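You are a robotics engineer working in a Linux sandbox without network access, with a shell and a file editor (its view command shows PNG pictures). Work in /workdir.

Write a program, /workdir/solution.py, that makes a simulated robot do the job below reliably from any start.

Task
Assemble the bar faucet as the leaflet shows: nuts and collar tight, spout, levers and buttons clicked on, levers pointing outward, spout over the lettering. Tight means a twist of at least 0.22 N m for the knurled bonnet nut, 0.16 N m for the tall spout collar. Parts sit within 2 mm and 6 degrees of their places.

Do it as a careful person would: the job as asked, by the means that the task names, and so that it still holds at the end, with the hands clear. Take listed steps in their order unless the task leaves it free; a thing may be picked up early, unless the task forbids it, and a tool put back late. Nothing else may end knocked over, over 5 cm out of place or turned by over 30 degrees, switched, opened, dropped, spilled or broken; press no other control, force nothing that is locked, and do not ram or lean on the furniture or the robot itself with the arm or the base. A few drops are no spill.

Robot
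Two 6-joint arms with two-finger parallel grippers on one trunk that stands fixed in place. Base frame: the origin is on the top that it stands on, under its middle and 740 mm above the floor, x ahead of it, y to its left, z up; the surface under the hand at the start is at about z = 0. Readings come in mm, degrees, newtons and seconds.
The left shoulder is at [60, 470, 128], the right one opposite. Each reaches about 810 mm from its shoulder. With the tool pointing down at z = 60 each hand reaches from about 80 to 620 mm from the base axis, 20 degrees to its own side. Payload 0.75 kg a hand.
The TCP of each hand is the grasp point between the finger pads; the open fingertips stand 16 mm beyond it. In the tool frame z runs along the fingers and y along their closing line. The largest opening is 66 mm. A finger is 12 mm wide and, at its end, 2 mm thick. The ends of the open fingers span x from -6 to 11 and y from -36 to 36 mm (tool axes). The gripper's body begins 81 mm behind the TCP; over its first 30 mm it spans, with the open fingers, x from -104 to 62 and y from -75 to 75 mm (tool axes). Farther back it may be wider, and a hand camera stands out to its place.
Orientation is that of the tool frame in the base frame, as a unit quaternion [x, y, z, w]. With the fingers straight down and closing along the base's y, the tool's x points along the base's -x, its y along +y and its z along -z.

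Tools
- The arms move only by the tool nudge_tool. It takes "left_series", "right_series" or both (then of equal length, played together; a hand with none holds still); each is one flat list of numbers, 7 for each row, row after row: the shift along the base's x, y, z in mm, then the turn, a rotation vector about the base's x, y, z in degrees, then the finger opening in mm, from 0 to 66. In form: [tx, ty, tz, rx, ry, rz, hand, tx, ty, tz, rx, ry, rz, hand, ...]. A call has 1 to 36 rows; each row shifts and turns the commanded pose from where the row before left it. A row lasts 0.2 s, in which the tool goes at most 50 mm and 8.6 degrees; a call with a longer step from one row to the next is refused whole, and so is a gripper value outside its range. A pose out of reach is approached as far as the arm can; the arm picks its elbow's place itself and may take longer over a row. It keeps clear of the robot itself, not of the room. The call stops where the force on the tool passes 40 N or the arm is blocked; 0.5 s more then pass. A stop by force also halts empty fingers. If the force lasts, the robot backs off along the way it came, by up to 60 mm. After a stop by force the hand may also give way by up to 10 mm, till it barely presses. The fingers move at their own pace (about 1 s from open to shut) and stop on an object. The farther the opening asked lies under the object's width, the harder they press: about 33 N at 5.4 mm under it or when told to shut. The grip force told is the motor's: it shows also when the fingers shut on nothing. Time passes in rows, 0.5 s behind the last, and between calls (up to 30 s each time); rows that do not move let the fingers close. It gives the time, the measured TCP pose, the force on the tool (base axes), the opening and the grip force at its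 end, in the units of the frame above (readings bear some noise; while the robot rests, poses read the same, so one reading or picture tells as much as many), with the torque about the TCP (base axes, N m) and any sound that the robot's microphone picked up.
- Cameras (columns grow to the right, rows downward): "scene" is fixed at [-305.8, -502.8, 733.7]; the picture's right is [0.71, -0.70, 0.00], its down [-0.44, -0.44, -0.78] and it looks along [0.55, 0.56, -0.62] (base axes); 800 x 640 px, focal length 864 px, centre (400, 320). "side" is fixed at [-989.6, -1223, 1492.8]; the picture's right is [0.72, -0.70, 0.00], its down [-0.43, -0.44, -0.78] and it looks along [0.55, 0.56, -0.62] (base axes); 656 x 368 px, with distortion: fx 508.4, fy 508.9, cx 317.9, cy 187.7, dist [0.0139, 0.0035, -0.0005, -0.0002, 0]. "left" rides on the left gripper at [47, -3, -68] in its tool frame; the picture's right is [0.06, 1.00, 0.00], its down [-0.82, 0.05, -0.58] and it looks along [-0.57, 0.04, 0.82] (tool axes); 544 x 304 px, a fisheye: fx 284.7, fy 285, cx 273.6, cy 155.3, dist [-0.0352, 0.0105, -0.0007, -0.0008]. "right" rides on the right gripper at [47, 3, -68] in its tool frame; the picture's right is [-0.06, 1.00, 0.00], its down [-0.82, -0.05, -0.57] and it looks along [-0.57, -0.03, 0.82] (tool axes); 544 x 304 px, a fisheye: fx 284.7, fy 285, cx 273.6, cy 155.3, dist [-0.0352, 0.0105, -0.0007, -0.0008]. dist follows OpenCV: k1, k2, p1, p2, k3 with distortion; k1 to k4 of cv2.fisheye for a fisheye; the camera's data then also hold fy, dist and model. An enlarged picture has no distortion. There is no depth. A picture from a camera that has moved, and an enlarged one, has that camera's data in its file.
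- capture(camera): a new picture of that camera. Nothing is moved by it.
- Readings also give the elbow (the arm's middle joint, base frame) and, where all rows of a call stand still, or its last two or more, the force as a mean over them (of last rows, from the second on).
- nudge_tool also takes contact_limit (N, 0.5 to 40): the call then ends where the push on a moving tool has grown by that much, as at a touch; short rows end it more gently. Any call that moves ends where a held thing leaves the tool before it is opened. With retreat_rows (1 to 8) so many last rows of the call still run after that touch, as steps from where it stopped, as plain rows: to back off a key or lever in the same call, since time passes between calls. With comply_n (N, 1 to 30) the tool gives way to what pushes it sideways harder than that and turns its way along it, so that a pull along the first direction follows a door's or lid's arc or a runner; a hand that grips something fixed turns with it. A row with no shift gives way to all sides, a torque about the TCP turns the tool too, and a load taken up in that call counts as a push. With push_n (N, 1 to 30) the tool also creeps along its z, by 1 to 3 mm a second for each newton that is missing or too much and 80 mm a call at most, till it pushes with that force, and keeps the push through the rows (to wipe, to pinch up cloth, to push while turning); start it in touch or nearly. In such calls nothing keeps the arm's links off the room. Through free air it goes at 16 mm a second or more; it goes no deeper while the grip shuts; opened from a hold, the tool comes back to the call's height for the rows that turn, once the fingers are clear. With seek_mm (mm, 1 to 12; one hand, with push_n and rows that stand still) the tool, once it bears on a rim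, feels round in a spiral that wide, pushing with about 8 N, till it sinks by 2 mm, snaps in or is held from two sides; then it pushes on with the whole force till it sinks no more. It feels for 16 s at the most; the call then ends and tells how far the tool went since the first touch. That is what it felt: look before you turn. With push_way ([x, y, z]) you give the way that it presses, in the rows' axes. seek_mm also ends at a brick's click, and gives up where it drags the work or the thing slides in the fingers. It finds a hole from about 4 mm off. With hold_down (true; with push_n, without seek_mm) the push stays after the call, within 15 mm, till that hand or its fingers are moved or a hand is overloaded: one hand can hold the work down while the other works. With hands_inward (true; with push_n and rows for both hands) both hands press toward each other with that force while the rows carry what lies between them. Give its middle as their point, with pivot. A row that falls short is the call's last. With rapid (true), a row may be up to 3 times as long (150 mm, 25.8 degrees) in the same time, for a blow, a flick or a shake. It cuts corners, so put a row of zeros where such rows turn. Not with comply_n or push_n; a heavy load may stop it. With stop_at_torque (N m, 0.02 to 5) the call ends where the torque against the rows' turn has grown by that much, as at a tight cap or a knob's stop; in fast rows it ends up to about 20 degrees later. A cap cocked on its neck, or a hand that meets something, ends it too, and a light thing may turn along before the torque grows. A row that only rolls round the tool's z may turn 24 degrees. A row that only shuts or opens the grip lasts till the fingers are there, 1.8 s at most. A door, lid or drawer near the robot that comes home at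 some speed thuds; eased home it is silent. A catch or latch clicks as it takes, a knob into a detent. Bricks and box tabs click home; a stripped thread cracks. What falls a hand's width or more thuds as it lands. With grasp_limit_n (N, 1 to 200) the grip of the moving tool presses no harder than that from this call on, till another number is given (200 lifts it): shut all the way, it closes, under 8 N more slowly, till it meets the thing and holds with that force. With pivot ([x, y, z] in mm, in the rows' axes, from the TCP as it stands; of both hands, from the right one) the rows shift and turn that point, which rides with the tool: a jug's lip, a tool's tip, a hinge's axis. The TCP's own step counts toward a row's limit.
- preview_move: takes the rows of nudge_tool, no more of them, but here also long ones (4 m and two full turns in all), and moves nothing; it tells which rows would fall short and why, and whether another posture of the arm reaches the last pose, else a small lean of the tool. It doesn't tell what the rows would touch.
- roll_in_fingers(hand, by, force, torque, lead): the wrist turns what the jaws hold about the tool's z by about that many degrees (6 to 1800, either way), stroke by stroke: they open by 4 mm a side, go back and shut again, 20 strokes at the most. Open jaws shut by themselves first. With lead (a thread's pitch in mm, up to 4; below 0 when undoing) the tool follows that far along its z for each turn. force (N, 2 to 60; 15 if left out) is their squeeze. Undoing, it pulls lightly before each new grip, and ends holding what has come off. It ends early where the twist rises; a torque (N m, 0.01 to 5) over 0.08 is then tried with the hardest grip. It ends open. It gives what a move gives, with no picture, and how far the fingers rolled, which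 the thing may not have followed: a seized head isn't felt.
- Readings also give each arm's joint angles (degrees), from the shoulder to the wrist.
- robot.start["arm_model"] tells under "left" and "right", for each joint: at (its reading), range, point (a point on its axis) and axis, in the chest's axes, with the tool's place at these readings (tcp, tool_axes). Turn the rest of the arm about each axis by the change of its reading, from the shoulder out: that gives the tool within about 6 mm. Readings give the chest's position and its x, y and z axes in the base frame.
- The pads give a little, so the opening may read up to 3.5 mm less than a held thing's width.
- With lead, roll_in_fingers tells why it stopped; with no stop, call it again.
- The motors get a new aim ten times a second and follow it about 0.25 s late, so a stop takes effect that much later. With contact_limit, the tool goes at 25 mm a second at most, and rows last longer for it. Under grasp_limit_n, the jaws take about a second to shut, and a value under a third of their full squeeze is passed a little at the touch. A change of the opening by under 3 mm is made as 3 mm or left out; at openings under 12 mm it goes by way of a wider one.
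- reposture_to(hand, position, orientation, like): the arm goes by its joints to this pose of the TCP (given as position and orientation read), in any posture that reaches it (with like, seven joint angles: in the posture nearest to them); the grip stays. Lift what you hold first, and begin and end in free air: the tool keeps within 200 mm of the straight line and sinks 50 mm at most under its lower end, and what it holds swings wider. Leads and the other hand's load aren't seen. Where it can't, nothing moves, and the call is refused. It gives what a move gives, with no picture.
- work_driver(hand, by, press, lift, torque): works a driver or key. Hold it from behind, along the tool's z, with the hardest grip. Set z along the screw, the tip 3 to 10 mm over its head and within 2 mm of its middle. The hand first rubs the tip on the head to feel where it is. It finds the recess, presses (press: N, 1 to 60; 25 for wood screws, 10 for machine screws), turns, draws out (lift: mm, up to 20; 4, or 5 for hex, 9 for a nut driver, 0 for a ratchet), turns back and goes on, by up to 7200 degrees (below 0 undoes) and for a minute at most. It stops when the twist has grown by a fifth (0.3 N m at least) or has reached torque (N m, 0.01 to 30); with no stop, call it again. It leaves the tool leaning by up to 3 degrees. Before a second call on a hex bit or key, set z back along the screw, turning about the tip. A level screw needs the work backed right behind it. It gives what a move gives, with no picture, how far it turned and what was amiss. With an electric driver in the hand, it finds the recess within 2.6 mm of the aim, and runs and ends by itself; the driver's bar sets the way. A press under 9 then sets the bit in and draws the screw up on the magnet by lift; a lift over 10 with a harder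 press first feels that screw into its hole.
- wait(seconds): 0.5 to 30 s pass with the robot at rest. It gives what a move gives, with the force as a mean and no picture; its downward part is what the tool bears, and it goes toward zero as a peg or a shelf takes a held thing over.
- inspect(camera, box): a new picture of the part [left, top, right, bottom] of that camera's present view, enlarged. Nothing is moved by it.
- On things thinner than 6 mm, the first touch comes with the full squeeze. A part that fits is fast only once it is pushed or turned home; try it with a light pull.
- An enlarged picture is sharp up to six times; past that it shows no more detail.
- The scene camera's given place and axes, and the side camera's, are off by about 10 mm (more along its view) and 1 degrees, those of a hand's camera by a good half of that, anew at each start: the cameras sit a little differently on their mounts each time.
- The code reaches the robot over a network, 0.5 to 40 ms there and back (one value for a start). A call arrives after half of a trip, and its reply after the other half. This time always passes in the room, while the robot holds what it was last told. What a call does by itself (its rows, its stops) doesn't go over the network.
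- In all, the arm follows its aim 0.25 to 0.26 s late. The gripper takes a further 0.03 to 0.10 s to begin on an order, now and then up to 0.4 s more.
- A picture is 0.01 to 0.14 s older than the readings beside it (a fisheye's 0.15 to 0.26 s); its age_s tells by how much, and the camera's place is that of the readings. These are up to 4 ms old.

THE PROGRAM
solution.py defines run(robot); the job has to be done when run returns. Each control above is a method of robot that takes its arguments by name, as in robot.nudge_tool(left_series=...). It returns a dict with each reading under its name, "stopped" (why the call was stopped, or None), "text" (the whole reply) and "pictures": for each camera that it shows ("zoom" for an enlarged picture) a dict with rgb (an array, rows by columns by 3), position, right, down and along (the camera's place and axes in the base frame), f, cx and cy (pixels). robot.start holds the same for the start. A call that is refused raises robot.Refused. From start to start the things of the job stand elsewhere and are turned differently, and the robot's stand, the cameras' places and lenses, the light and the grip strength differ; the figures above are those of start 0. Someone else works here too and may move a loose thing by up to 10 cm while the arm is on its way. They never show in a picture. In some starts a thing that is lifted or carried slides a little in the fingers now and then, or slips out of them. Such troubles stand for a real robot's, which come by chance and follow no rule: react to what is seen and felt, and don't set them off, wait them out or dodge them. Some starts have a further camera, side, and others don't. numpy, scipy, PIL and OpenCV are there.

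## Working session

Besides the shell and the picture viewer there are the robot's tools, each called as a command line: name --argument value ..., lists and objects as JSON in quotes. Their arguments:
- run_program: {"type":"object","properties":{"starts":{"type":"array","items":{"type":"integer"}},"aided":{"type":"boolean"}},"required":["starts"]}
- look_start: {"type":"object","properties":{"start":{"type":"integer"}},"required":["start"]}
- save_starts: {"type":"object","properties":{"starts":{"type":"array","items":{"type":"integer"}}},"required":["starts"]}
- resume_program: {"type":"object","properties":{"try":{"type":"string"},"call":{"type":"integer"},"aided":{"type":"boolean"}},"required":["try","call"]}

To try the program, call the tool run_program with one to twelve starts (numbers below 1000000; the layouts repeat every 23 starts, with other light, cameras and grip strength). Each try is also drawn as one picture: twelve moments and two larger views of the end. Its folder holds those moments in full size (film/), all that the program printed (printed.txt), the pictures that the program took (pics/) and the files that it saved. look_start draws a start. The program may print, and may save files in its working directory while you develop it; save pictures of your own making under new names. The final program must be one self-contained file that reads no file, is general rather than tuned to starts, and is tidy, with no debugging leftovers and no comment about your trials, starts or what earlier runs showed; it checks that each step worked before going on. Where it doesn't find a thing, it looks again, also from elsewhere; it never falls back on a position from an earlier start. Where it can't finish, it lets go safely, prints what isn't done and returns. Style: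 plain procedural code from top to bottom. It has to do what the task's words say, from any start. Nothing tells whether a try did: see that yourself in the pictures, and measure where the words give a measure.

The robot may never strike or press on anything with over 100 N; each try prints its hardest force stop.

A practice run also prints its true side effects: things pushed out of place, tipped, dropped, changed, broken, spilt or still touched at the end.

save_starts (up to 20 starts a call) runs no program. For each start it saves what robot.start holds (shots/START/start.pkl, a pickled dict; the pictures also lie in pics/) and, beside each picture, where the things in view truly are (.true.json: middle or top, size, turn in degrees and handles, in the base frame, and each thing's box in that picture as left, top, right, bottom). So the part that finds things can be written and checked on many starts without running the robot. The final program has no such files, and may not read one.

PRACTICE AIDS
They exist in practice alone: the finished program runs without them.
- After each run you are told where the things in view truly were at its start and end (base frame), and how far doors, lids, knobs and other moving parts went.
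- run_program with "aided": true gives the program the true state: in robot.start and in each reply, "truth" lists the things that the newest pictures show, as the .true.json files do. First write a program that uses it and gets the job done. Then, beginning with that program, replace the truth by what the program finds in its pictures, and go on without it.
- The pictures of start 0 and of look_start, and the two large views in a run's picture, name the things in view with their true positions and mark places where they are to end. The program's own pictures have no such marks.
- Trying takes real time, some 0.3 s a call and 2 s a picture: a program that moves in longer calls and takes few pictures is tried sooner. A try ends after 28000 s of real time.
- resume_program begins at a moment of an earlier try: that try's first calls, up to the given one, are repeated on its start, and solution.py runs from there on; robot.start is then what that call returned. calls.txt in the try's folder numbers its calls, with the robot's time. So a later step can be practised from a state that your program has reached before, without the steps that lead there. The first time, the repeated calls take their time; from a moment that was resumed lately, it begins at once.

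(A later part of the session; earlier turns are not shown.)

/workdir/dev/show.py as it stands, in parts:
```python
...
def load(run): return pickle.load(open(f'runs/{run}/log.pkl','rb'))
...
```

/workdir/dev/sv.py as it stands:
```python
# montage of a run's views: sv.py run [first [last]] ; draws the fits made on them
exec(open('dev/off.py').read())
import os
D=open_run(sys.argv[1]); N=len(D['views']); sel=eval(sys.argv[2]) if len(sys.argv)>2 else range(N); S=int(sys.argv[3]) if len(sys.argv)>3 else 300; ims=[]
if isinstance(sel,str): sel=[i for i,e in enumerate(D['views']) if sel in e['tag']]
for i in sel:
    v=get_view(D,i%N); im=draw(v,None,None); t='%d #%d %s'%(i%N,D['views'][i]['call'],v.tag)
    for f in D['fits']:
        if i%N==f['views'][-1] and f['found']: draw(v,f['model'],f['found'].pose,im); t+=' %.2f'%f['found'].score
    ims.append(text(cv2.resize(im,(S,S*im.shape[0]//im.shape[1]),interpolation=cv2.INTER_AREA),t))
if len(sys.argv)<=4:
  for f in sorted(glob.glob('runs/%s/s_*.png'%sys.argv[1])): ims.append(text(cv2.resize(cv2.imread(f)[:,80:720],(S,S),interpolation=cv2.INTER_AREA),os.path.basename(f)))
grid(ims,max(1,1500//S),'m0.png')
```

```bash
cd /workdir; python - <<'E'
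import pickle
D=pickle.load(open('runs/021_start0/log.pkl','rb')); T=[e['tag'] for e in D['views']]
print([(i,t) for i,t in enumerate(T) if 'check' in t or 'collar' in t], len(T))
E
rm -f m0.png; python dev/sv.py 021_start0 "[i for i,e in enumerate(D['views']) if 'check' in e['tag'] or 'collar' in e['tag']][1:]+[N-10,N-9,N-8,N-7,N-6,N-5,N-4,N-3]" 250 x
```

```text
[(36, 'check cover'), (43, 'check seal'), (50, 'check seal'), (57, 'check seal'), (65, 'check cartridge'), (73, 'check cartridge'), (81, 'check nut'), (89, 'check nut'), (90, 'get collar')] 91
```

View /workdir/m0.png

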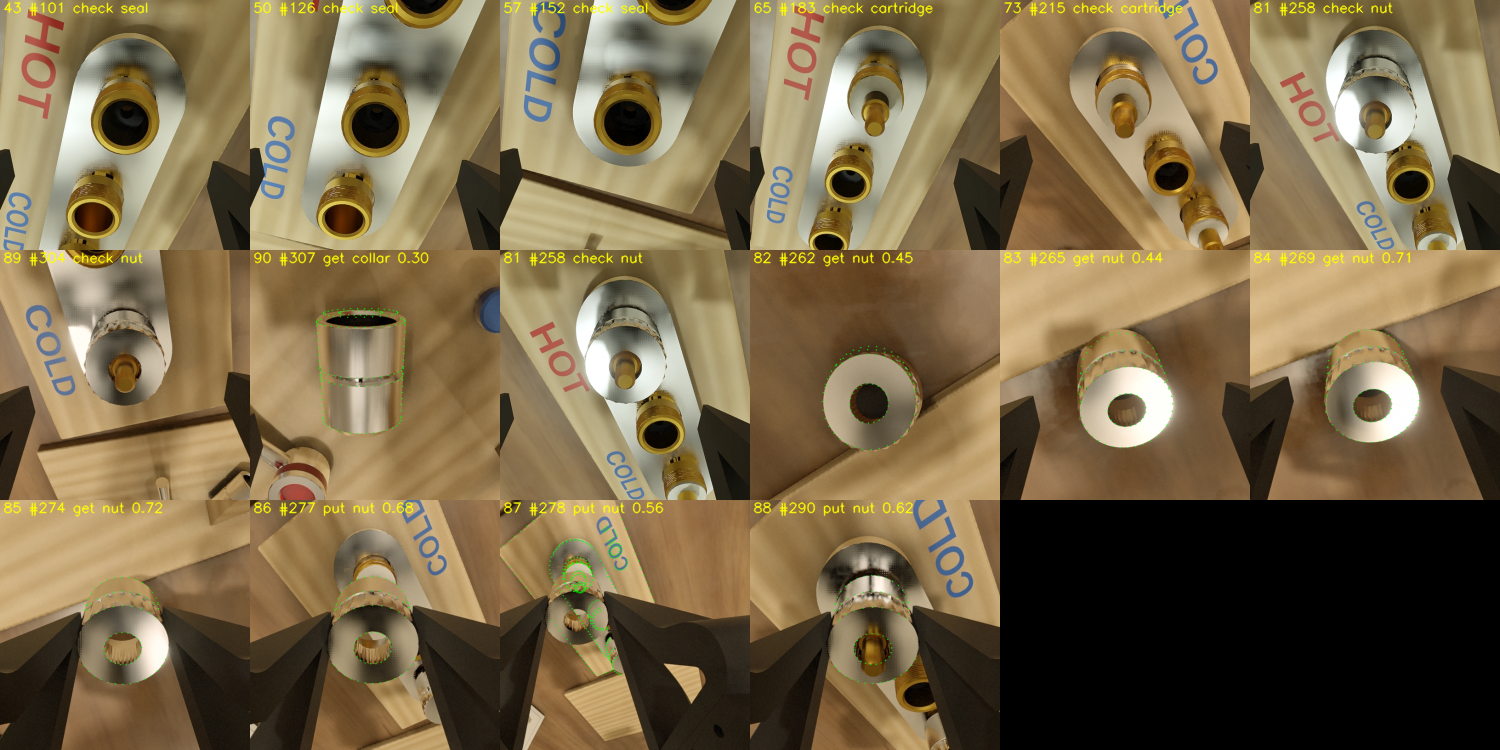

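```bash
cd /workdir; ls; ls src dev runs; wc -l src/* dev/*.py
```

```text
dev
m0.png
m1.png
m2.png
mk
pics
runs
shots
solution.py
src
start0
tr
dev:
Tb_scene1.pkl
a1.py
a2.py
a3.py
a4.py
a5.py
a6.py
a7.py
a8.py
a9.py
armx.py
b1.py
b2.py
b3.py
b4.py
b5.py
b6.py
b7.py
ba.py
c1.py
c2.py
c3.py
c4.py
c5.py
c6.py
cal.py
cal006.pkl
e1.py
e2.py
e3.py
e4.py
e5.py
harness.py
kin.py
off.py
oldcal.pkl
plot.py
show.py
sv.py
t1.py
vis.py
x1.py
x2.py
x3.py
x4.py
x5.py
xlib.py

runs:
002_start1
003_start0
004_start0
004_start1
004_start2
004_start3
005_start0
005_start1
006_start0
006_start2
006_start3
007_start0
007_start2
008_start0
009_start0
010_start1
011_start1
012_start1
012_start5
013_start1
014_start1
015_start1
016_start0
016_start1
016_start2
016_start3
017_start0
017_start1
018_start0
019_start0
020_start0
021_start0

src:
00_head.py
10_geometry.py
20_arm.py
30_vision.py
40_models.py
45_parts.py
50_calibrate.py
60_plan.py
70_handle.py
80_mount.py
    23 src/00_head.py
    59 src/10_geometry.py
   187 src/20_arm.py
   278 src/30_vision.py
    35 src/40_models.py
    74 src/45_parts.py
   142 src/50_calibrate.py
   123 src/60_plan.py
   155 src/70_handle.py
    50 src/80_mount.py
    18 dev/a1.py
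     5 dev/a2.py
    37 dev/a3.py
    30 dev/a4.py
    16 dev/a5.py
     8 dev/a6.py
    11 dev/a7.py
     8 dev/a8.py
     8 dev/a9.py
    31 dev/armx.py
    16 dev/b1.py
    13 dev/b2.py
    15 dev/b3.py
    15 dev/b4.py
    16 dev/b5.py
     6 dev/b6.py
    12 dev/b7.py
    65 dev/ba.py
    13 dev/c1.py
    40 dev/c2.py
    16 dev/c3.py
    15 dev/c4.py
    32 dev/c5.py
    19 dev/c6.py
    82 dev/cal.py
    19 dev/e1.py
    26 dev/e2.py
    23 dev/e3.py
    22 dev/e4.py
    13 dev/e5.py
    75 dev/harness.py
    31 dev/kin.py
    26 dev/off.py
    21 dev/plot.py
     7 dev/show.py
    13 dev/sv.py
    21 dev/t1.py
   130 dev/vis.py
     9 dev/x1.py
    20 dev/x2.py
    42 dev/x3.py
    11 dev/x4.py
    25 dev/x5.py
    49 dev/xlib.py
  2256 total
```

```bash
cd /workdir; cat src/00_head.py src/10_geometry.py src/20_arm.py
```

```text
"""Assemble the bar faucet with two arms and their hand cameras.

Lengths are in millimetres. A pose is a 4 x 4 matrix in the base frame unless its name says otherwise.
"""
from types import SimpleNamespace as Record

import cv2
import numpy as np
from scipy.spatial import cKDTree
from scipy.spatial.transform import Rotation

cv2.setNumThreads(1)
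RANDOM = np.random.default_rng(0)
DEGREE = np.pi / 180
UP = np.array([0.0, 0.0, 1.0])
DOWN = np.diag([-1.0, 1.0, -1.0])


def need(condition, complaint):
    """Give up the step in hand unless the condition holds."""
    if not condition:
        raise RuntimeError(complaint)


# ---------------------------------------------------------------- geometry

def turn(vector):
    return cv2.Rodrigues(np.asarray(vector, float))[0]


def turn_vector(rotation):
    return Rotation.from_matrix(rotation).as_rotvec()


def about(axis, degrees):
    return turn(np.eye(3)["xyz".index(axis)] * degrees * DEGREE)


def nearest_rotation(matrix):
    left, _, right = np.linalg.svd(matrix)
    return left @ right


def unit(vector):
    return vector / np.maximum(np.linalg.norm(vector, axis=-1, keepdims=True), 1e-9)


def pose(place=(0, 0, 0), rotation=np.eye(3)):
    result = np.eye(4)
    result[:3, :3], result[:3, 3] = rotation, place
    return result


def inverse(frame):
    return pose(-frame[:3, :3].T @ frame[:3, 3], frame[:3, :3].T)


def apply(frame, points):
    return np.asarray(points, float) @ frame[:3, :3].T + frame[:3, 3]


def raised(frame, height):
    return pose(UP * height) @ frame


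def twisted(frame, twist):
    """The frame after a shift and a turn about its origin (six numbers, base axes)."""
    return pose(frame[:3, 3] + twist[:3], turn(twist[3:]) @ frame[:3, :3])


def twist_between(first, second):
    return np.r_[second[:3, 3] - first[:3, 3], turn_vector(second[:3, :3] @ first[:3, :3].T)]


def angle_between(first, second):
    return np.arccos(np.clip(unit(first) @ unit(second), -1, 1)) / DEGREE


def spread(across, height, tilt, yaw):
    """Covariance of a twist, from its deviations in millimetres and degrees."""
    return np.diag(np.r_[across, across, height, np.array([tilt, tilt, yaw]) * DEGREE] ** 2)


# ---------------------------------------------------------------- arms

JOINTS = [0, 1, 3, 4, 5, 6]
SHOULDER, ELBOW = 1, 2
LEAST_BEND = 26 * DEGREE
SHOULDER_STIFFNESS = 2.3 / DEGREE
FRICTION = np.radians([0.14, 1.1, 0.33, 0.0, 0.17, 0.15])
WIDE_OPEN = 66.0


def make_arm(job, side):
    start = job.robot.start
    model = start["arm_model"][side]
    chest = np.round(start["chest position"])
    arm = Record(job=job, side=side, outward=1 if side == "left" else -1, opening=WIDE_OPEN, held=None, offsets=np.zeros(6), shift=np.zeros(3),
                 lag=np.zeros(6),
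                 zero=np.radians(model["at"])[JOINTS],
                 limits=np.radians(np.array(model["range"])[JOINTS] + [4, -4]),
                 pivots=np.array(model["point"])[JOINTS] + chest,
                 axes=unit(np.array(model["axis"])[JOINTS]),
                 home=pose(model["tcp"] + chest, nearest_rotation(np.transpose(model["tool_axes"]))))
    arm.limits[ELBOW, 0] = LEAST_BEND
    read(arm, start)
    arm.given_mount = arm.mount = inverse(tool_pose(arm)) @ camera_pose(start["pictures"][side])
    arm.lens = make_view(arm, start["pictures"][side])
    return arm


def forward(arm, joints):
    """Tool pose, its Jacobian and the joints' pivots."""
    frame, axes, pivots = np.eye(4), [], []
    for axis, pivot, angle in zip(arm.axes, arm.pivots, joints - arm.zero):
        axes.append(frame[:3, :3] @ axis)
        pivots.append(apply(frame, pivot))
        rotation = turn(axis * angle)
        frame = frame @ pose(pivot - rotation @ pivot, rotation)
    tool, axes, pivots = frame @ arm.home, np.array(axes), np.array(pivots)
    return tool, np.hstack([np.cross(axes, tool[:3, 3] - pivots), axes]).T, pivots


def solve(arm, goal, joints):
    """Joint angles near the given ones that reach the goal, or None."""
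    for _ in range(25):
        tool, jacobian, _ = forward(arm, joints)
        step = np.linalg.lstsq(jacobian, twist_between(tool, goal), rcond=None)[0]
        size = abs(step).max()
        joints = joints + step * min(1, 0.4 / (size + 1e-9))
        if size < 1e-3:
            return joints
    return None


def joints_for(arm, goal):
    """True joint angles, elbow up and within their limits, that reach the goal, or None."""
    outward = goal[:3, 3] - arm.pivots[0]
    joints = np.radians([0, 10, 90, 0, 80, 0.0])
    joints[0] = np.arctan2(outward[1], outward[0]) * arm.axes[0, 2]
    tool, jacobian, _ = forward(arm, joints)
    joints[5] = twist_between(tool, goal)[3:] @ jacobian[3:, 5]
    joints = solve(arm, goal, joints)
    if joints is None:
        return None
    joints = (joints + np.pi) % (2 * np.pi) - np.pi
    low, high = arm.limits.T + arm.offsets
    return joints if (joints > low).all() and (joints < high).all() else None


def tool_pose(arm):
    return forward(arm, arm.joints + arm.offsets)[0]


def read(arm, reply):
    """Take the arm's joint angles, its grip and the torques on its joints from a reply."""
    joints = np.radians(reply[arm.side + "_joint angles"])[JOINTS]
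    tool, jacobian, pivots = forward(arm, joints)
    rows = np.vstack([np.eye(6) / DEGREE, jacobian[:3]])
    miss = np.r_[np.zeros(6), reply[arm.side + "_position"] + arm.shift - tool[:3, 3]]
    arm.joints = joints + np.linalg.lstsq(rows, miss, rcond=None)[0]
    arm.width = reply[arm.side + "_width"]
    arm.squeeze = reply[arm.side + "_grasp_force"]
    moments = np.cross(pivots[4] - pivots, reply[arm.side + "_ft_force"]) / 1000 + reply[arm.side + "_wrist_torque"]
    arm.torques = (jacobian[3:].T * moments).sum(1)


def call(job, control, **arguments):
    reply = getattr(job.robot, control)(**arguments)
    for arm in job.arms:
        read(arm, reply)
    job.clicks += "click" in reply["text"]
    return reply


def send(arm, rows, **options):
    """Play rows of shift and turn with the arm's present opening."""
    for first in range(0, len(rows), 36):
        series = [float(value) for row in rows[first:first + 36] for value in (*row, arm.opening)]
        reply = call(arm.job, "nudge_tool", **{arm.side + "_series": series}, **options)
        if reply["stopped"]:
            break
    return reply


def rows_along(arm, path):
    """Rows that take the tool from where it is through a path of true joint angles."""
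    rows, last = [], forward(arm, arm.joints)[0]
    for joints in path:
        tool = forward(arm, joints - arm.offsets)[0]
        step, last = twist_between(last, tool) / np.repeat([1, DEGREE], 3), tool
        count = int(max(np.linalg.norm(step[:3]) / 48, np.linalg.norm(step[3:]) / 8.4)) + 1
        rows += [step / count] * count
    return rows


def follow(arm, path, rest=1, **options):
    """Run through a path of true joint angles, adding what each joint's friction swallows where it turns back."""
    felt = (0.8 - arm.torques[SHOULDER]) / SHOULDER_STIFFNESS
    if abs(felt - arm.lag[SHOULDER]) > 0.7 * DEGREE:
        arm.lag[SHOULDER] = felt
    lag, last, told = arm.lag, arm.joints + arm.offsets, []
    for joints in path:
        lag, last = np.where(abs(joints - last) > 0.02 * DEGREE, np.sign(joints - last) * FRICTION, lag), joints
        told.append(joints + lag - arm.lag)
    arm.lag = lag
    return send(arm, rows_along(arm, told) + [np.zeros(6)] * rest, **options)


def straight_path(arm, start, end, speed=36.0):
    """Joint angles that take the tool along a straight line, at up to so many millimetres a row."""
    here, there = (forward(arm, joints)[0][:3, 3] for joints in (start, end))
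    count = int(1.4 * max(np.linalg.norm(there - here) / speed, abs(end - start).max() / (8 * DEGREE))) + 1
    path = []
    for share in (1 - np.cos(np.arange(1, count + 1) * np.pi / count)) / 2:
        blend = start + share * (end - start)
        joints = solve(arm, pose(here + share * (there - here), forward(arm, blend)[0][:3, :3]), blend)
        path.append(np.clip(blend if joints is None else joints, *(arm.limits.T + arm.offsets)))
    return path


def move(arm, goal, speed=36.0, **options):
    end = joints_for(arm, goal)
    need(end is not None, f"the {arm.side} arm cannot reach there")
    return follow(arm, straight_path(arm, arm.joints + arm.offsets, end, speed), **options)


def miss(arm, goal, tip):
    """How far a point of the tool is from where it is to be."""
    return apply(goal, tip) - apply(tool_pose(arm), tip)


def inch(arm, goal, tip, **options):
    """One short, exact step for a point of the tool; the sticky shoulder is spared where a slight lean will do."""
    joints = arm.joints + arm.offsets
    tool, jacobian, _ = forward(arm, joints)
    jacobian[:3] += np.cross(jacobian[3:].T, tool[:3, :3] @ tip).T
    error = twist_between(tool @ pose(tip), goal @ pose(tip))
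    step = np.linalg.solve(jacobian, error)
    sliding = step[SHOULDER] > 0 and arm.lag[SHOULDER] > 0.7 * DEGREE
    if not sliding and abs(step[SHOULDER]) < 1.2 * DEGREE:
        jacobian[:, SHOULDER] = 0
        weights = np.diag([1, 1, 1, 10, 10, 10.0])
        step = np.linalg.lstsq(weights @ jacobian, weights @ error, rcond=None)[0]
    count = int(np.linalg.norm(error[:3]) / 5) + 1
    return follow(arm, [joints + step * (row + 1) / count for row in range(count)], **options)


def lower(arm, goal, tip, tolerance=1.0):
    """Sink to the goal in ever shorter steps, correcting sideways at each."""
    for _ in range(10):
        error = miss(arm, goal, tip)
        drop = max(-error[2], 0)
        if drop < 1.2 and np.hypot(*error[:2]) < tolerance:
            return True
        left = 0.4 * drop - 1 if drop > 5 else 0
        if inch(arm, raised(goal, left - max(error[2], 0)), tip)["stopped"]:
            break
    return False


def set_fingers(arm, opening, **options):
    arm.opening = min(opening, WIDE_OPEN)
    return send(arm, [np.zeros(6)] * 2, **options)


def camera_pose(picture):
    return pose(picture["position"], nearest_rotation(np.transpose([picture[key] for key in ("right", "down", "along")])))
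```

```bash
cd /workdir; cat src/30_vision.py src/40_models.py src/45_parts.py
```

```text
# ---------------------------------------------------------------- pictures

# Cross-sections of a finger in tool axes: z, least and greatest x, inner and outer y beyond half the opening.
FINGER = np.array([[15, -1.6, 8.6, -0.1, 1.2], [-25, -16.4, 16.4, 4, 19.5], [-36, -21, 25, 5, 21], [-62, -33, 25, 5, 21]])


def make_view(arm, picture):
    rgb = picture["rgb"]
    view = Record(rgb=rgb, size=np.array(rgb.shape[1::-1]), distances=None,
                  focal=np.array([picture["f"], picture.get("fy", picture["f"])]),
                  centre=np.array([picture["cx"], picture["cy"]]) - 0.5,
                  fisheye=picture["dist"] if picture.get("model") == "fisheye" else None,
                  image=np.log(cv2.GaussianBlur(rgb.astype(np.float32), (0, 0), 0.9) + 30),
                  joints=solve(arm, pose(arm.shift) @ camera_pose(picture) @ inverse(arm.given_mount), arm.joints))
    view.tool = forward(arm, view.joints + arm.offsets)[0]
    view.pose = view.tool @ arm.mount
    view.mask = finger_mask(view, arm.width)
    return view


def look(arm, place=None, radius=None):
    """A picture from the hand's camera: all of it, or enlarged around a place."""
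    robot = arm.job.robot
    if place is None:
        return make_view(arm, robot.capture(camera=arm.side)["pictures"][arm.side])
    point = apply(inverse(tool_pose(arm) @ arm.mount), place)
    half = np.clip(arm.lens.focal[0] * radius / np.linalg.norm(point), 45, arm.lens.size[1] / 2 - 1)
    middle = np.clip(to_pixels(arm.lens, point), half, arm.lens.size - half)
    box = [int(value) for value in (*(middle - half), *(middle + half))]
    return make_view(arm, robot.inspect(camera=arm.side, box=box)["pictures"]["zoom"])


def to_pixels(view, points):
    """Pixels of points given in the camera's axes."""
    if view.fisheye is None:
        return points[..., :2] / np.maximum(points[..., 2:], 1e-3) * view.focal + view.centre
    sideways = np.maximum(np.hypot(points[..., :1], points[..., 1:2]), 1e-6)
    angle = np.arctan2(sideways, points[..., 2:])
    bent = angle * np.polyval([*view.fisheye[::-1], 1], angle * angle)
    return points[..., :2] / sideways * bent * view.focal + view.centre


def project(view, points):
    return to_pixels(view, apply(inverse(view.pose), points))


def sample(image, pixels):
    pixels = np.atleast_2d(pixels).astype(np.float32)
    grid = pixels if pixels.ndim == 3 else pixels[None]
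    values = cv2.remap(image, grid, None, cv2.INTER_LINEAR, borderMode=cv2.BORDER_REPLICATE)
    return values if pixels.ndim == 3 else values[0]


def in_sight(view, pixels):
    inside = (pixels > 3).all(-1) & (pixels < view.size - 4).all(-1)
    return inside & (sample(view.mask, pixels) == 0)


def finger_mask(view, width):
    """Which pixels the fingers cover."""
    mask = np.zeros(view.size[::-1], np.uint8)
    sections = np.vstack([np.linspace(first, second, 4) for first, second in zip(FINGER, FINGER[1:])])
    for side in (-1, 1):
        rims = [[(x, side * (width / 2 + y), z) for x in np.linspace(low, high, 4) for y in (inner, outer)]
                for z, low, high, inner, outer in sections]
        for first, second in zip(rims, rims[1:]):
            cover(mask, project(view, apply(view.tool, first + second)))
    return cv2.dilate(mask, np.ones((int(view.focal[0] / 55) | 1,) * 2, np.uint8))


def cover(mask, pixels):
    cv2.fillConvexPoly(mask, cv2.convexHull(np.clip(pixels, -2e4, 2e4).astype(np.int32)), 255)


def mask_out(view, model, frame):
    for solid in model.rods:
        cover(view.mask, project(view, surface(make_model([np.zeros((0, 6))], [rod(solid.start, solid.end, solid.radius + 2)]), frame)))


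def top_view(view, height, x_range, y_range, step=1.0):
    """The picture laid out on a level plane (rows along x, columns along y), and which cells it shows."""
    x, y = np.meshgrid(np.arange(*x_range, step), np.arange(*y_range, step), indexing="ij")
    pixels = project(view, np.stack([x, y, np.full_like(x, height)], -1))
    return sample(view.image, pixels), in_sight(view, pixels)


# ---------------------------------------------------------------- fitting edge models to pictures

def ring(radius, z, y=0.0, count=28, x=0.0, arc=(0, 360), y_radius=None):
    """Edge points, each with its direction, around a level circle or oval."""
    angle = np.radians(arc[0] + (np.arange(count) + 0.5) / count * (arc[1] - arc[0]))
    cos, sin, zero, wide = np.cos(angle), np.sin(angle), np.zeros(count), y_radius or radius
    return np.c_[x + radius * cos, y + wide * sin, z + zero, unit(np.c_[-radius * sin, wide * cos, zero])]


def line(start, end, count):
    start, end = np.asarray(start, float), np.asarray(end, float)
    shares = (np.arange(count)[:, None] + 0.5) / count
    return np.c_[start + shares * (end - start), np.tile(unit(end - start), (count, 1))]


def rod(start, end, radius, outlined=True):
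    """A solid cylinder: it hides edges, and its outline is an edge itself."""
    start, end = np.asarray(start, float), np.asarray(end, float)
    return Record(start=start, end=end, radius=radius, outlined=outlined)


def post(radius, low, high, y=0.0, outlined=True):
    return rod((0, y, low), (0, y, high), radius, outlined)


def make_model(edges, rods=()):
    return Record(edges=np.vstack(edges), rods=list(rods))


def placed(model, frame):
    edges = np.c_[apply(frame, model.edges[:, :3]), model.edges[:, 3:] @ frame[:3, :3].T]
    return make_model([edges], [rod(apply(frame, r.start), apply(frame, r.end), r.radius, r.outlined) for r in model.rods])


def surface(model, frame):
    """Points all over a model's edges and rods."""
    points = [model.edges[:, :3]]
    for solid in model.rods:
        span = solid.end - solid.start
        rim = ring(solid.radius, 0, count=int(6 + solid.radius))[:, :2] @ np.linalg.svd(span[None])[2][1:]
        points += [centre + rim for centre in np.linspace(solid.start, solid.end, int(np.linalg.norm(span) / 6) + 2)]
    return apply(frame, np.vstack(points))


def hidden(points, eye, rods):
    result = np.zeros(len(points), bool)
    for solid in rods:
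        length = np.linalg.norm(solid.end - solid.start)
        axis, offset, sight = (solid.end - solid.start) / length, points - solid.start, eye - points
        level, climb = offset @ axis, sight @ axis + 1e-6
        offset, sight = offset - level[:, None] * axis, sight - climb[:, None] * axis
        first, second = (0.2 - level) / climb, (length - 0.2 - level) / climb
        enter, leave = np.maximum(np.minimum(first, second), 0), np.minimum(np.maximum(first, second), 1)
        nearest = np.clip(-(offset * sight).sum(1) / ((sight * sight).sum(1) + 1e-9), enter, leave)
        result |= (leave > enter) & (((offset + nearest[:, None] * sight) ** 2).sum(1) < (solid.radius - 0.15) ** 2)
    return result


def visible_edges(view, model, frame):
    """The model's edges and outlines that face the camera, in the base frame."""
    eye = apply(inverse(frame), view.pose[:3, 3])
    edges = [model.edges]
    for solid in model.rods:
        span, toward = solid.end - solid.start, eye - solid.start
        across = toward - unit(span) * (toward @ unit(span))
        distance = np.linalg.norm(across)
        count = int(np.linalg.norm(span) / 2.5 * distance / np.linalg.norm(toward))
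        if solid.outlined and count and distance > 1.3 * solid.radius:
            cos = solid.radius / distance
            sideways = np.cross(unit(span), across) * np.sqrt(1 - cos * cos)
            for rim in (cos * (cos * across + sideways), cos * (cos * across - sideways)):
                edges.append(line(solid.start + rim, solid.end + rim, count))
    edges = np.vstack(edges)
    return placed(make_model([edges[~hidden(edges[:, :3], eye, model.rods)]]), frame).edges


def edges_in_picture(view, model, frame):
    """Visible edge points, their pixels and normals, and how far a twist of the model moves them along these."""
    edges = visible_edges(view, model, frame)
    edges = edges[in_sight(view, project(view, edges[:, :3]))]
    points = edges[:, :3]
    pixels = project(view, points)
    slopes = np.stack([(project(view, points + 0.01 * axis) - pixels) * 100 for axis in np.eye(3)], 1)
    normals = unit(np.einsum("nji,nj->ni", slopes, edges[:, 3:])[:, ::-1] * [1, -1])
    slopes = np.einsum("nji,ni->nj", slopes, normals)
    return points, pixels, normals, np.c_[slopes, np.cross(points - frame[:3, 3], slopes)]


def edge_distances(view):
    """For eight directions, each pixel's distance from an edge of that direction."""
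    if view.distances is None:
        slopes = [cv2.Sobel(view.image, -1, order, 1 - order, scale=500) for order in (1, 0)]
        strongest = (slopes[0] ** 2 + slopes[1] ** 2).argmax(2)[..., None]
        across, down = (np.take_along_axis(slope, strongest, 2)[..., 0] for slope in slopes)
        edges = (cv2.Canny(across.astype(np.int16), down.astype(np.int16), 60, 110, L2gradient=True) > 0) & (view.mask == 0)
        direction = np.arctan2(down, across) * 8 / np.pi
        view.distances = np.stack([
            cv2.distanceTransform(np.uint8(~edges | (abs((direction - index + 4) % 8 - 4) >= 1)), cv2.DIST_L2, 3)
            for index in range(8)])
    return view.distances


def closeness(view, pixels, normals, slack):
    """Mean nearness of edge points to picture edges of their direction, from 0 to 1."""
    direction = np.round(np.arctan2(normals[:, 1], normals[:, 0]) * 8 / np.pi).astype(int) % 8
    cells = np.clip(pixels + 0.5, 0, view.size - 1).astype(int)
    return (1 / (1 + (edge_distances(view)[direction, cells[..., 1], cells[..., 0]] / slack) ** 2)).mean(-1)


def scatter(covariance, count):
    return RANDOM.standard_normal((count, 6)) @ np.linalg.cholesky(covariance).T


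def search(view, model, guess, covariance, keep=3):
    """The likeliest poses of a model near a guess, found by trying many and shaking the best."""
    points, _, normals, slopes = edges_in_picture(view, model, guess)
    if len(points) < 12:
        return []
    some = RANDOM.permutation(len(points))[:120]
    camera = inverse(view.pose)
    points, normals = np.float32(points[some] - guess[:3, 3]), normals[some]
    prior, metric = np.linalg.inv(covariance), slopes.T @ slopes / len(slopes)

    def merit(twists, slack):
        rotations = np.float32(camera[:3, :3] @ Rotation.from_rotvec(twists[:, 3:]).as_matrix())
        moved = points @ rotations.transpose(0, 2, 1) + np.float32(apply(camera, guess[:3, 3] + twists[:, :3]))[:, None]
        return 100 * closeness(view, to_pixels(view, moved), normals, slack) - 0.5 * ((twists @ prior) * twists).sum(1)

    doubt = np.sqrt(np.trace(metric @ covariance))
    twists = np.vstack([np.zeros(6), scatter(1.5 * covariance, int(np.clip(30 * doubt ** 1.5, 200, 6000)))])
    slack = float(np.clip(doubt / 4, 1.5, 7))
    twists = twists[np.argsort(-merit(twists, slack))[:16]]
    for slack in np.geomspace(slack, 1.3, int(5 + slack)):
        trials = twists[:, None] + scatter(np.linalg.inv(3 * prior + 5 * metric / slack ** 2), 16 * 24).reshape(16, 24, 6)
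        trials[:, 0] = twists
        merits = merit(trials.reshape(-1, 6), slack).reshape(16, 24)
        twists = trials[np.arange(16), merits.argmax(1)]
    best = []
    for twist in twists[np.argsort(-merits.max(1))]:
        if len(best) < keep and all((twist - other) @ metric @ (twist - other) > 4 for other in best):
            best.append(twist)
    return [twisted(guess, twist) for twist in best]


def edge_peaks(view, pixels, normals, reach):
    """The three strongest picture edges along each normal: their offsets and weights."""
    steps = np.arange(-reach - 2, reach + 3)
    track = pixels[:, None] + steps[:, None] * normals[:, None]
    before, middle, after = (sample(view.image, track + shift * normals[:, None, ::-1] * [1, -1]) for shift in (-1.3, 0, 1.3))
    profile = (before + middle + after) / 3
    slope = np.linalg.norm(profile[:, 2:] - profile[:, :-2], axis=2) / 2
    crosswise = np.linalg.norm(after - before, axis=2)[:, 2:-2] / 2.6
    left, peak, right = slope[:, :-2], slope[:, 1:-1], slope[:, 2:]
    strength = np.maximum(peak - crosswise - 0.007, 0) * ((peak > left) & (peak >= right))
    offsets = steps[2:-2] + 0.5 * (left - right) / np.minimum(left - 2 * peak + right, -1e-6)
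    order = np.argsort(-strength, 1)[:, :3]
    strength, offsets = np.take_along_axis(strength, order, 1), np.take_along_axis(offsets, order, 1)
    return np.where(strength > 0, offsets, 1e3), strength / (strength + 0.025)


def refine(views, model, frame, guess, covariance):
    """Pull a model onto the edges of one or more pictures. The score is the share of its edges that were found."""
    prior = np.linalg.inv(covariance)
    for reach, slacks in ((7, (5, 3.5, 2.5, 1.8)), (3, (1.8, 1.5, 1.5))):
        found = []
        for view in views:
            _, pixels, normals, slopes = edges_in_picture(view, model, frame)
            if len(pixels):
                found.append((slopes, *edge_peaks(view, pixels, normals, reach)))
        if sum(len(item[0]) for item in found) < 12:
            return None
        slopes, offsets, weights = (np.vstack(item) for item in zip(*found))
        strayed, twist = twist_between(guess, frame), np.zeros(6)
        for slack in slacks:
            gaps = offsets - (slopes @ twist)[:, None]
            pulls = weights / (1 + (gaps / slack) ** 2) ** 2
            score = pulls.max(1).mean()
            pulls = pulls ** 2 / (pulls.sum(1, keepdims=True) + 1e-9) * 2 / slack ** 2
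            information = (slopes.T * pulls.sum(1)) @ slopes
            twist += np.linalg.solve(information + prior, (pulls * gaps).sum(1) @ slopes - prior @ (twist + strayed))
        frame = twisted(frame, twist)
    strayed += twist
    return Record(pose=frame, score=score, count=len(slopes), information=information,
                  merit=100 * score - 0.5 * strayed @ prior @ strayed)


def fit(views, model, guess, covariance):
    """The best pose of a model near a guess, or None."""
    fits = [refine(views, model, frame, guess, covariance) for frame in search(views[-1], model, guess, covariance)]
    return max(filter(None, fits), key=lambda found: found.merit, default=None)


# ---------------------------------------------------------------- the faucet's parts

PORT_SPACING = 50.8
PORT_TOP = 72.0
BLOCK_TOP = -36.2
BLOCK_HALF = np.array([60.2, 110.5])
LETTERING = -43.15


def block_edges():
    """The tap body's block and lettering; origin on top of the middle port, x away from the lettering, y toward HOT."""
    x, z, (depth, length) = LETTERING, BLOCK_TOP, BLOCK_HALF
    edges = [line((side * depth, -105, z - 1.6), (side * depth, 105, z - 1.6), 24) for side in (-1, 1)]
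    edges += [line((-55, side * length, z - 1.6), (55, side * length, z - 1.6), 14) for side in (-1, 1)]
    edges += [line((x - 7, y, z), (x + (7 if y > 50 else 4), y, z), 4) for y in (73.1, 70.0, 63.2, 60.1, 35.8, 32.6)]
    edges += [line((x - 4, y, z), (x + 4, y, z), 4) for y in (-53.7, -56.5, -65.7, -68.5)]
    edges += [line((x + 7.6, 28.3, z), (x + 7.6, 40.3, z), 4), line((x - 6.8, -55, z), (x - 6.8, -63, z), 4)]
    edges += [ring(7.9, z, 49.6, 16, x, y_radius=7.8), ring(5.4, z, 49.6, 12, x, y_radius=4.6),
              ring(7.0, z, -44.75, 16, x, y_radius=6.9), ring(4.7, z, -44.75, 12, x, y_radius=4.0),
              ring(7.0, z, -30.5, 10, x, (-10, 190), 6.9)]
    return edges


def port_model():
    rims = [ring(radius, z, count=20) for radius, z in ((9.45, -1.55), (10.5, 0), (12.6, 0), (13.55, -1.55))]
    return make_model(rims, [post(13.55, BLOCK_TOP, -1.3)])


def joined(models):
    return make_model([model.edges for model in models], [solid for model in models for solid in model.rods])


BARE_BODY = joined([make_model(block_edges())] + [placed(port_model(), pose((0, y * PORT_SPACING, 0))) for y in (-1, 0, 1)])


def turned_model(rings, posts, rods=()):
    """A round part about z, from its rings (radius, z) and its solid lengths (radius, low, high)."""
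    return make_model([ring(radius, z, count=int(12 + 1.3 * radius)) for radius, z in rings],
                      [post(*length) for length in posts] + list(rods))


def cover_model():
    edges = [ring(14.1, 8, y * PORT_SPACING) for y in (-1, 0, 1)]
    for radius, z in ((25, 8), (25, -8)):
        edges += [ring(radius, z, 55 * side, 20, arc=(0, 180 * side)) for side in (-1, 1)]
        edges += [line((radius * side, -55, z), (radius * side, 55, z), 24) for side in (-1, 1)]
    return make_model(edges, [post(24.5, -8, 7.9, y, False) for y in np.linspace(-55, 55, 12)])


def spout_model():
    """Origin on the stem's axis under the flange; the outlet lies toward -x."""
    angles = np.linspace(0, np.pi, 11)
    bend = [(0, 0, 6)] + [(42 * (np.cos(angle) - 1), 0, 87 + 42 * np.sin(angle)) for angle in angles] + [(-84, 0, 65)]
    return make_model([ring(11, 0), ring(11, 5)], [rod(start, end, 8) for start, end in zip(bend, bend[1:])])


MODELS = {
    "cover": cover_model(),
    "seal": turned_model([(3, 5.3), (8.05, 5.3), (9, 4.3), (9, -4.3)], [(9, -4.3, 4.3), (8, 4, 5.3, 0, False)]),
    "cartridge": turned_model([(2.8, 23), (4, 21.3), (6, 5.5), (6, -7), (12.5, -7), (12.5, -9), (9, -22)],
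                              [(4, 7, 21.3), (6, -7, 5.5), (12.5, -9, -7), (9, -22, -9)]),
    "nut": turned_model([(7, 16), (16.95, 16), (17.6, 3.5), (17.5, -15.5)], [(17.5, -15.5, 3.5), (17, 3.5, 16, 0, False)]),
    "collar": turned_model([(8.5, 22), (14.5, 22), (17.5, 19), (17.5, 1.2), (17.5, -2), (17.5, -21.5)],
                           [(17.5, -21.5, 19), (14.5, 18, 22, 0, False)]),
    "lever": turned_model([(8.1, 12.8), (9.25, 14), (13.5, 14), (14, 3), (14, -13.5)], [(14, -13.5, 13.3)],
                          [rod((13, 0, 5), (63, 0, 5), 5)]),
    "button": turned_model([(8, 4.7), (8, -4.7)], [(8, -4.7, 4.7)]),
    "spout": spout_model(),
}

ANY_WAY = range(0, 360, 15)


def kind(half, width, hold, reach, slant, squeeze=200, yaws=ANY_WAY, pitches=(0, 15, 30, 45), shifts=(0,), pad=3.3):
    """How a part is handled: half its height, its width and height at the pinch, how far it reaches out,
    and the most that the fingers may slant against its axis while it is mounted."""
    return Record(half=half, width=width, hold=hold, reach=reach, slant=slant, squeeze=squeeze, yaws=yaws, shifts=shifts,
                  pitches=sorted({sign * pitch for pitch in pitches for sign in (-1, 1)}), pinch=np.array([pad, 0, 12]))


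KINDS = {
    "cover": kind(8, 50, -1, 80, 30, yaws=(90, 270), pitches=(0, 15, 25), shifts=(0, 25, -25)),
    "seal": kind(5.25, 18, 2.5, 10, 15, squeeze=12),
    "cartridge": kind(23, 12, -0.5, 24, 30),
    "nut": kind(16, 35, 2, 22, 0, pad=0.5),
    "collar": kind(22, 35, 5, 26, 0, pad=0.5),
    "lever": kind(14, 28, 0, 64, 15, yaws=(-40, -20, 0, 20, 40, 140, 160, 180, 200, 220)),
    "button": kind(5.5, 16, 3.5, 10, 15, squeeze=20),
    "spout": kind(30, 16, 40, 130, 60, yaws=(50, 70, 90, 110, 130, 230, 250, 270, 290, 310), pitches=(40, 55)),
}


def make_spot(kind_name, port, entry, height, colour=None, yaws=ANY_WAY):
    """A place on the tap body: the part's height over the ports where it starts to go on, and where it ends."""
    return Record(kind=kind_name, y=port * PORT_SPACING, entry=entry, height=height, colour=colour, yaws=yaws, seat=None,
                  name=f"the {colour + ' ' if colour else ''}{kind_name} at the {('middle', 'hot', 'cold')[port]} port")


def leaflet_steps():
    sides = ((1, "red"), (-1, "blue"))
    return ([make_spot("cover", 0, 8, -28, yaws=(0, 180))]
            + [make_spot("seal", port, 5.25, -21) for port in (1, 0, -1)]
            + [make_spot("cartridge", port, 23, 9) for port, _ in sides]
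            + [make_spot("nut", port, 48, 4) for port, _ in sides]
            + [make_spot("collar", 0, 22, 10)]
            + [make_spot("lever", port, 46, 34, colour, (90 * port,)) for port, colour in sides]
            + [make_spot("button", port, 53.5, 48, colour) for port, colour in sides]
            + [make_spot("spout", 0, 62, 32, yaws=(0,))])
```

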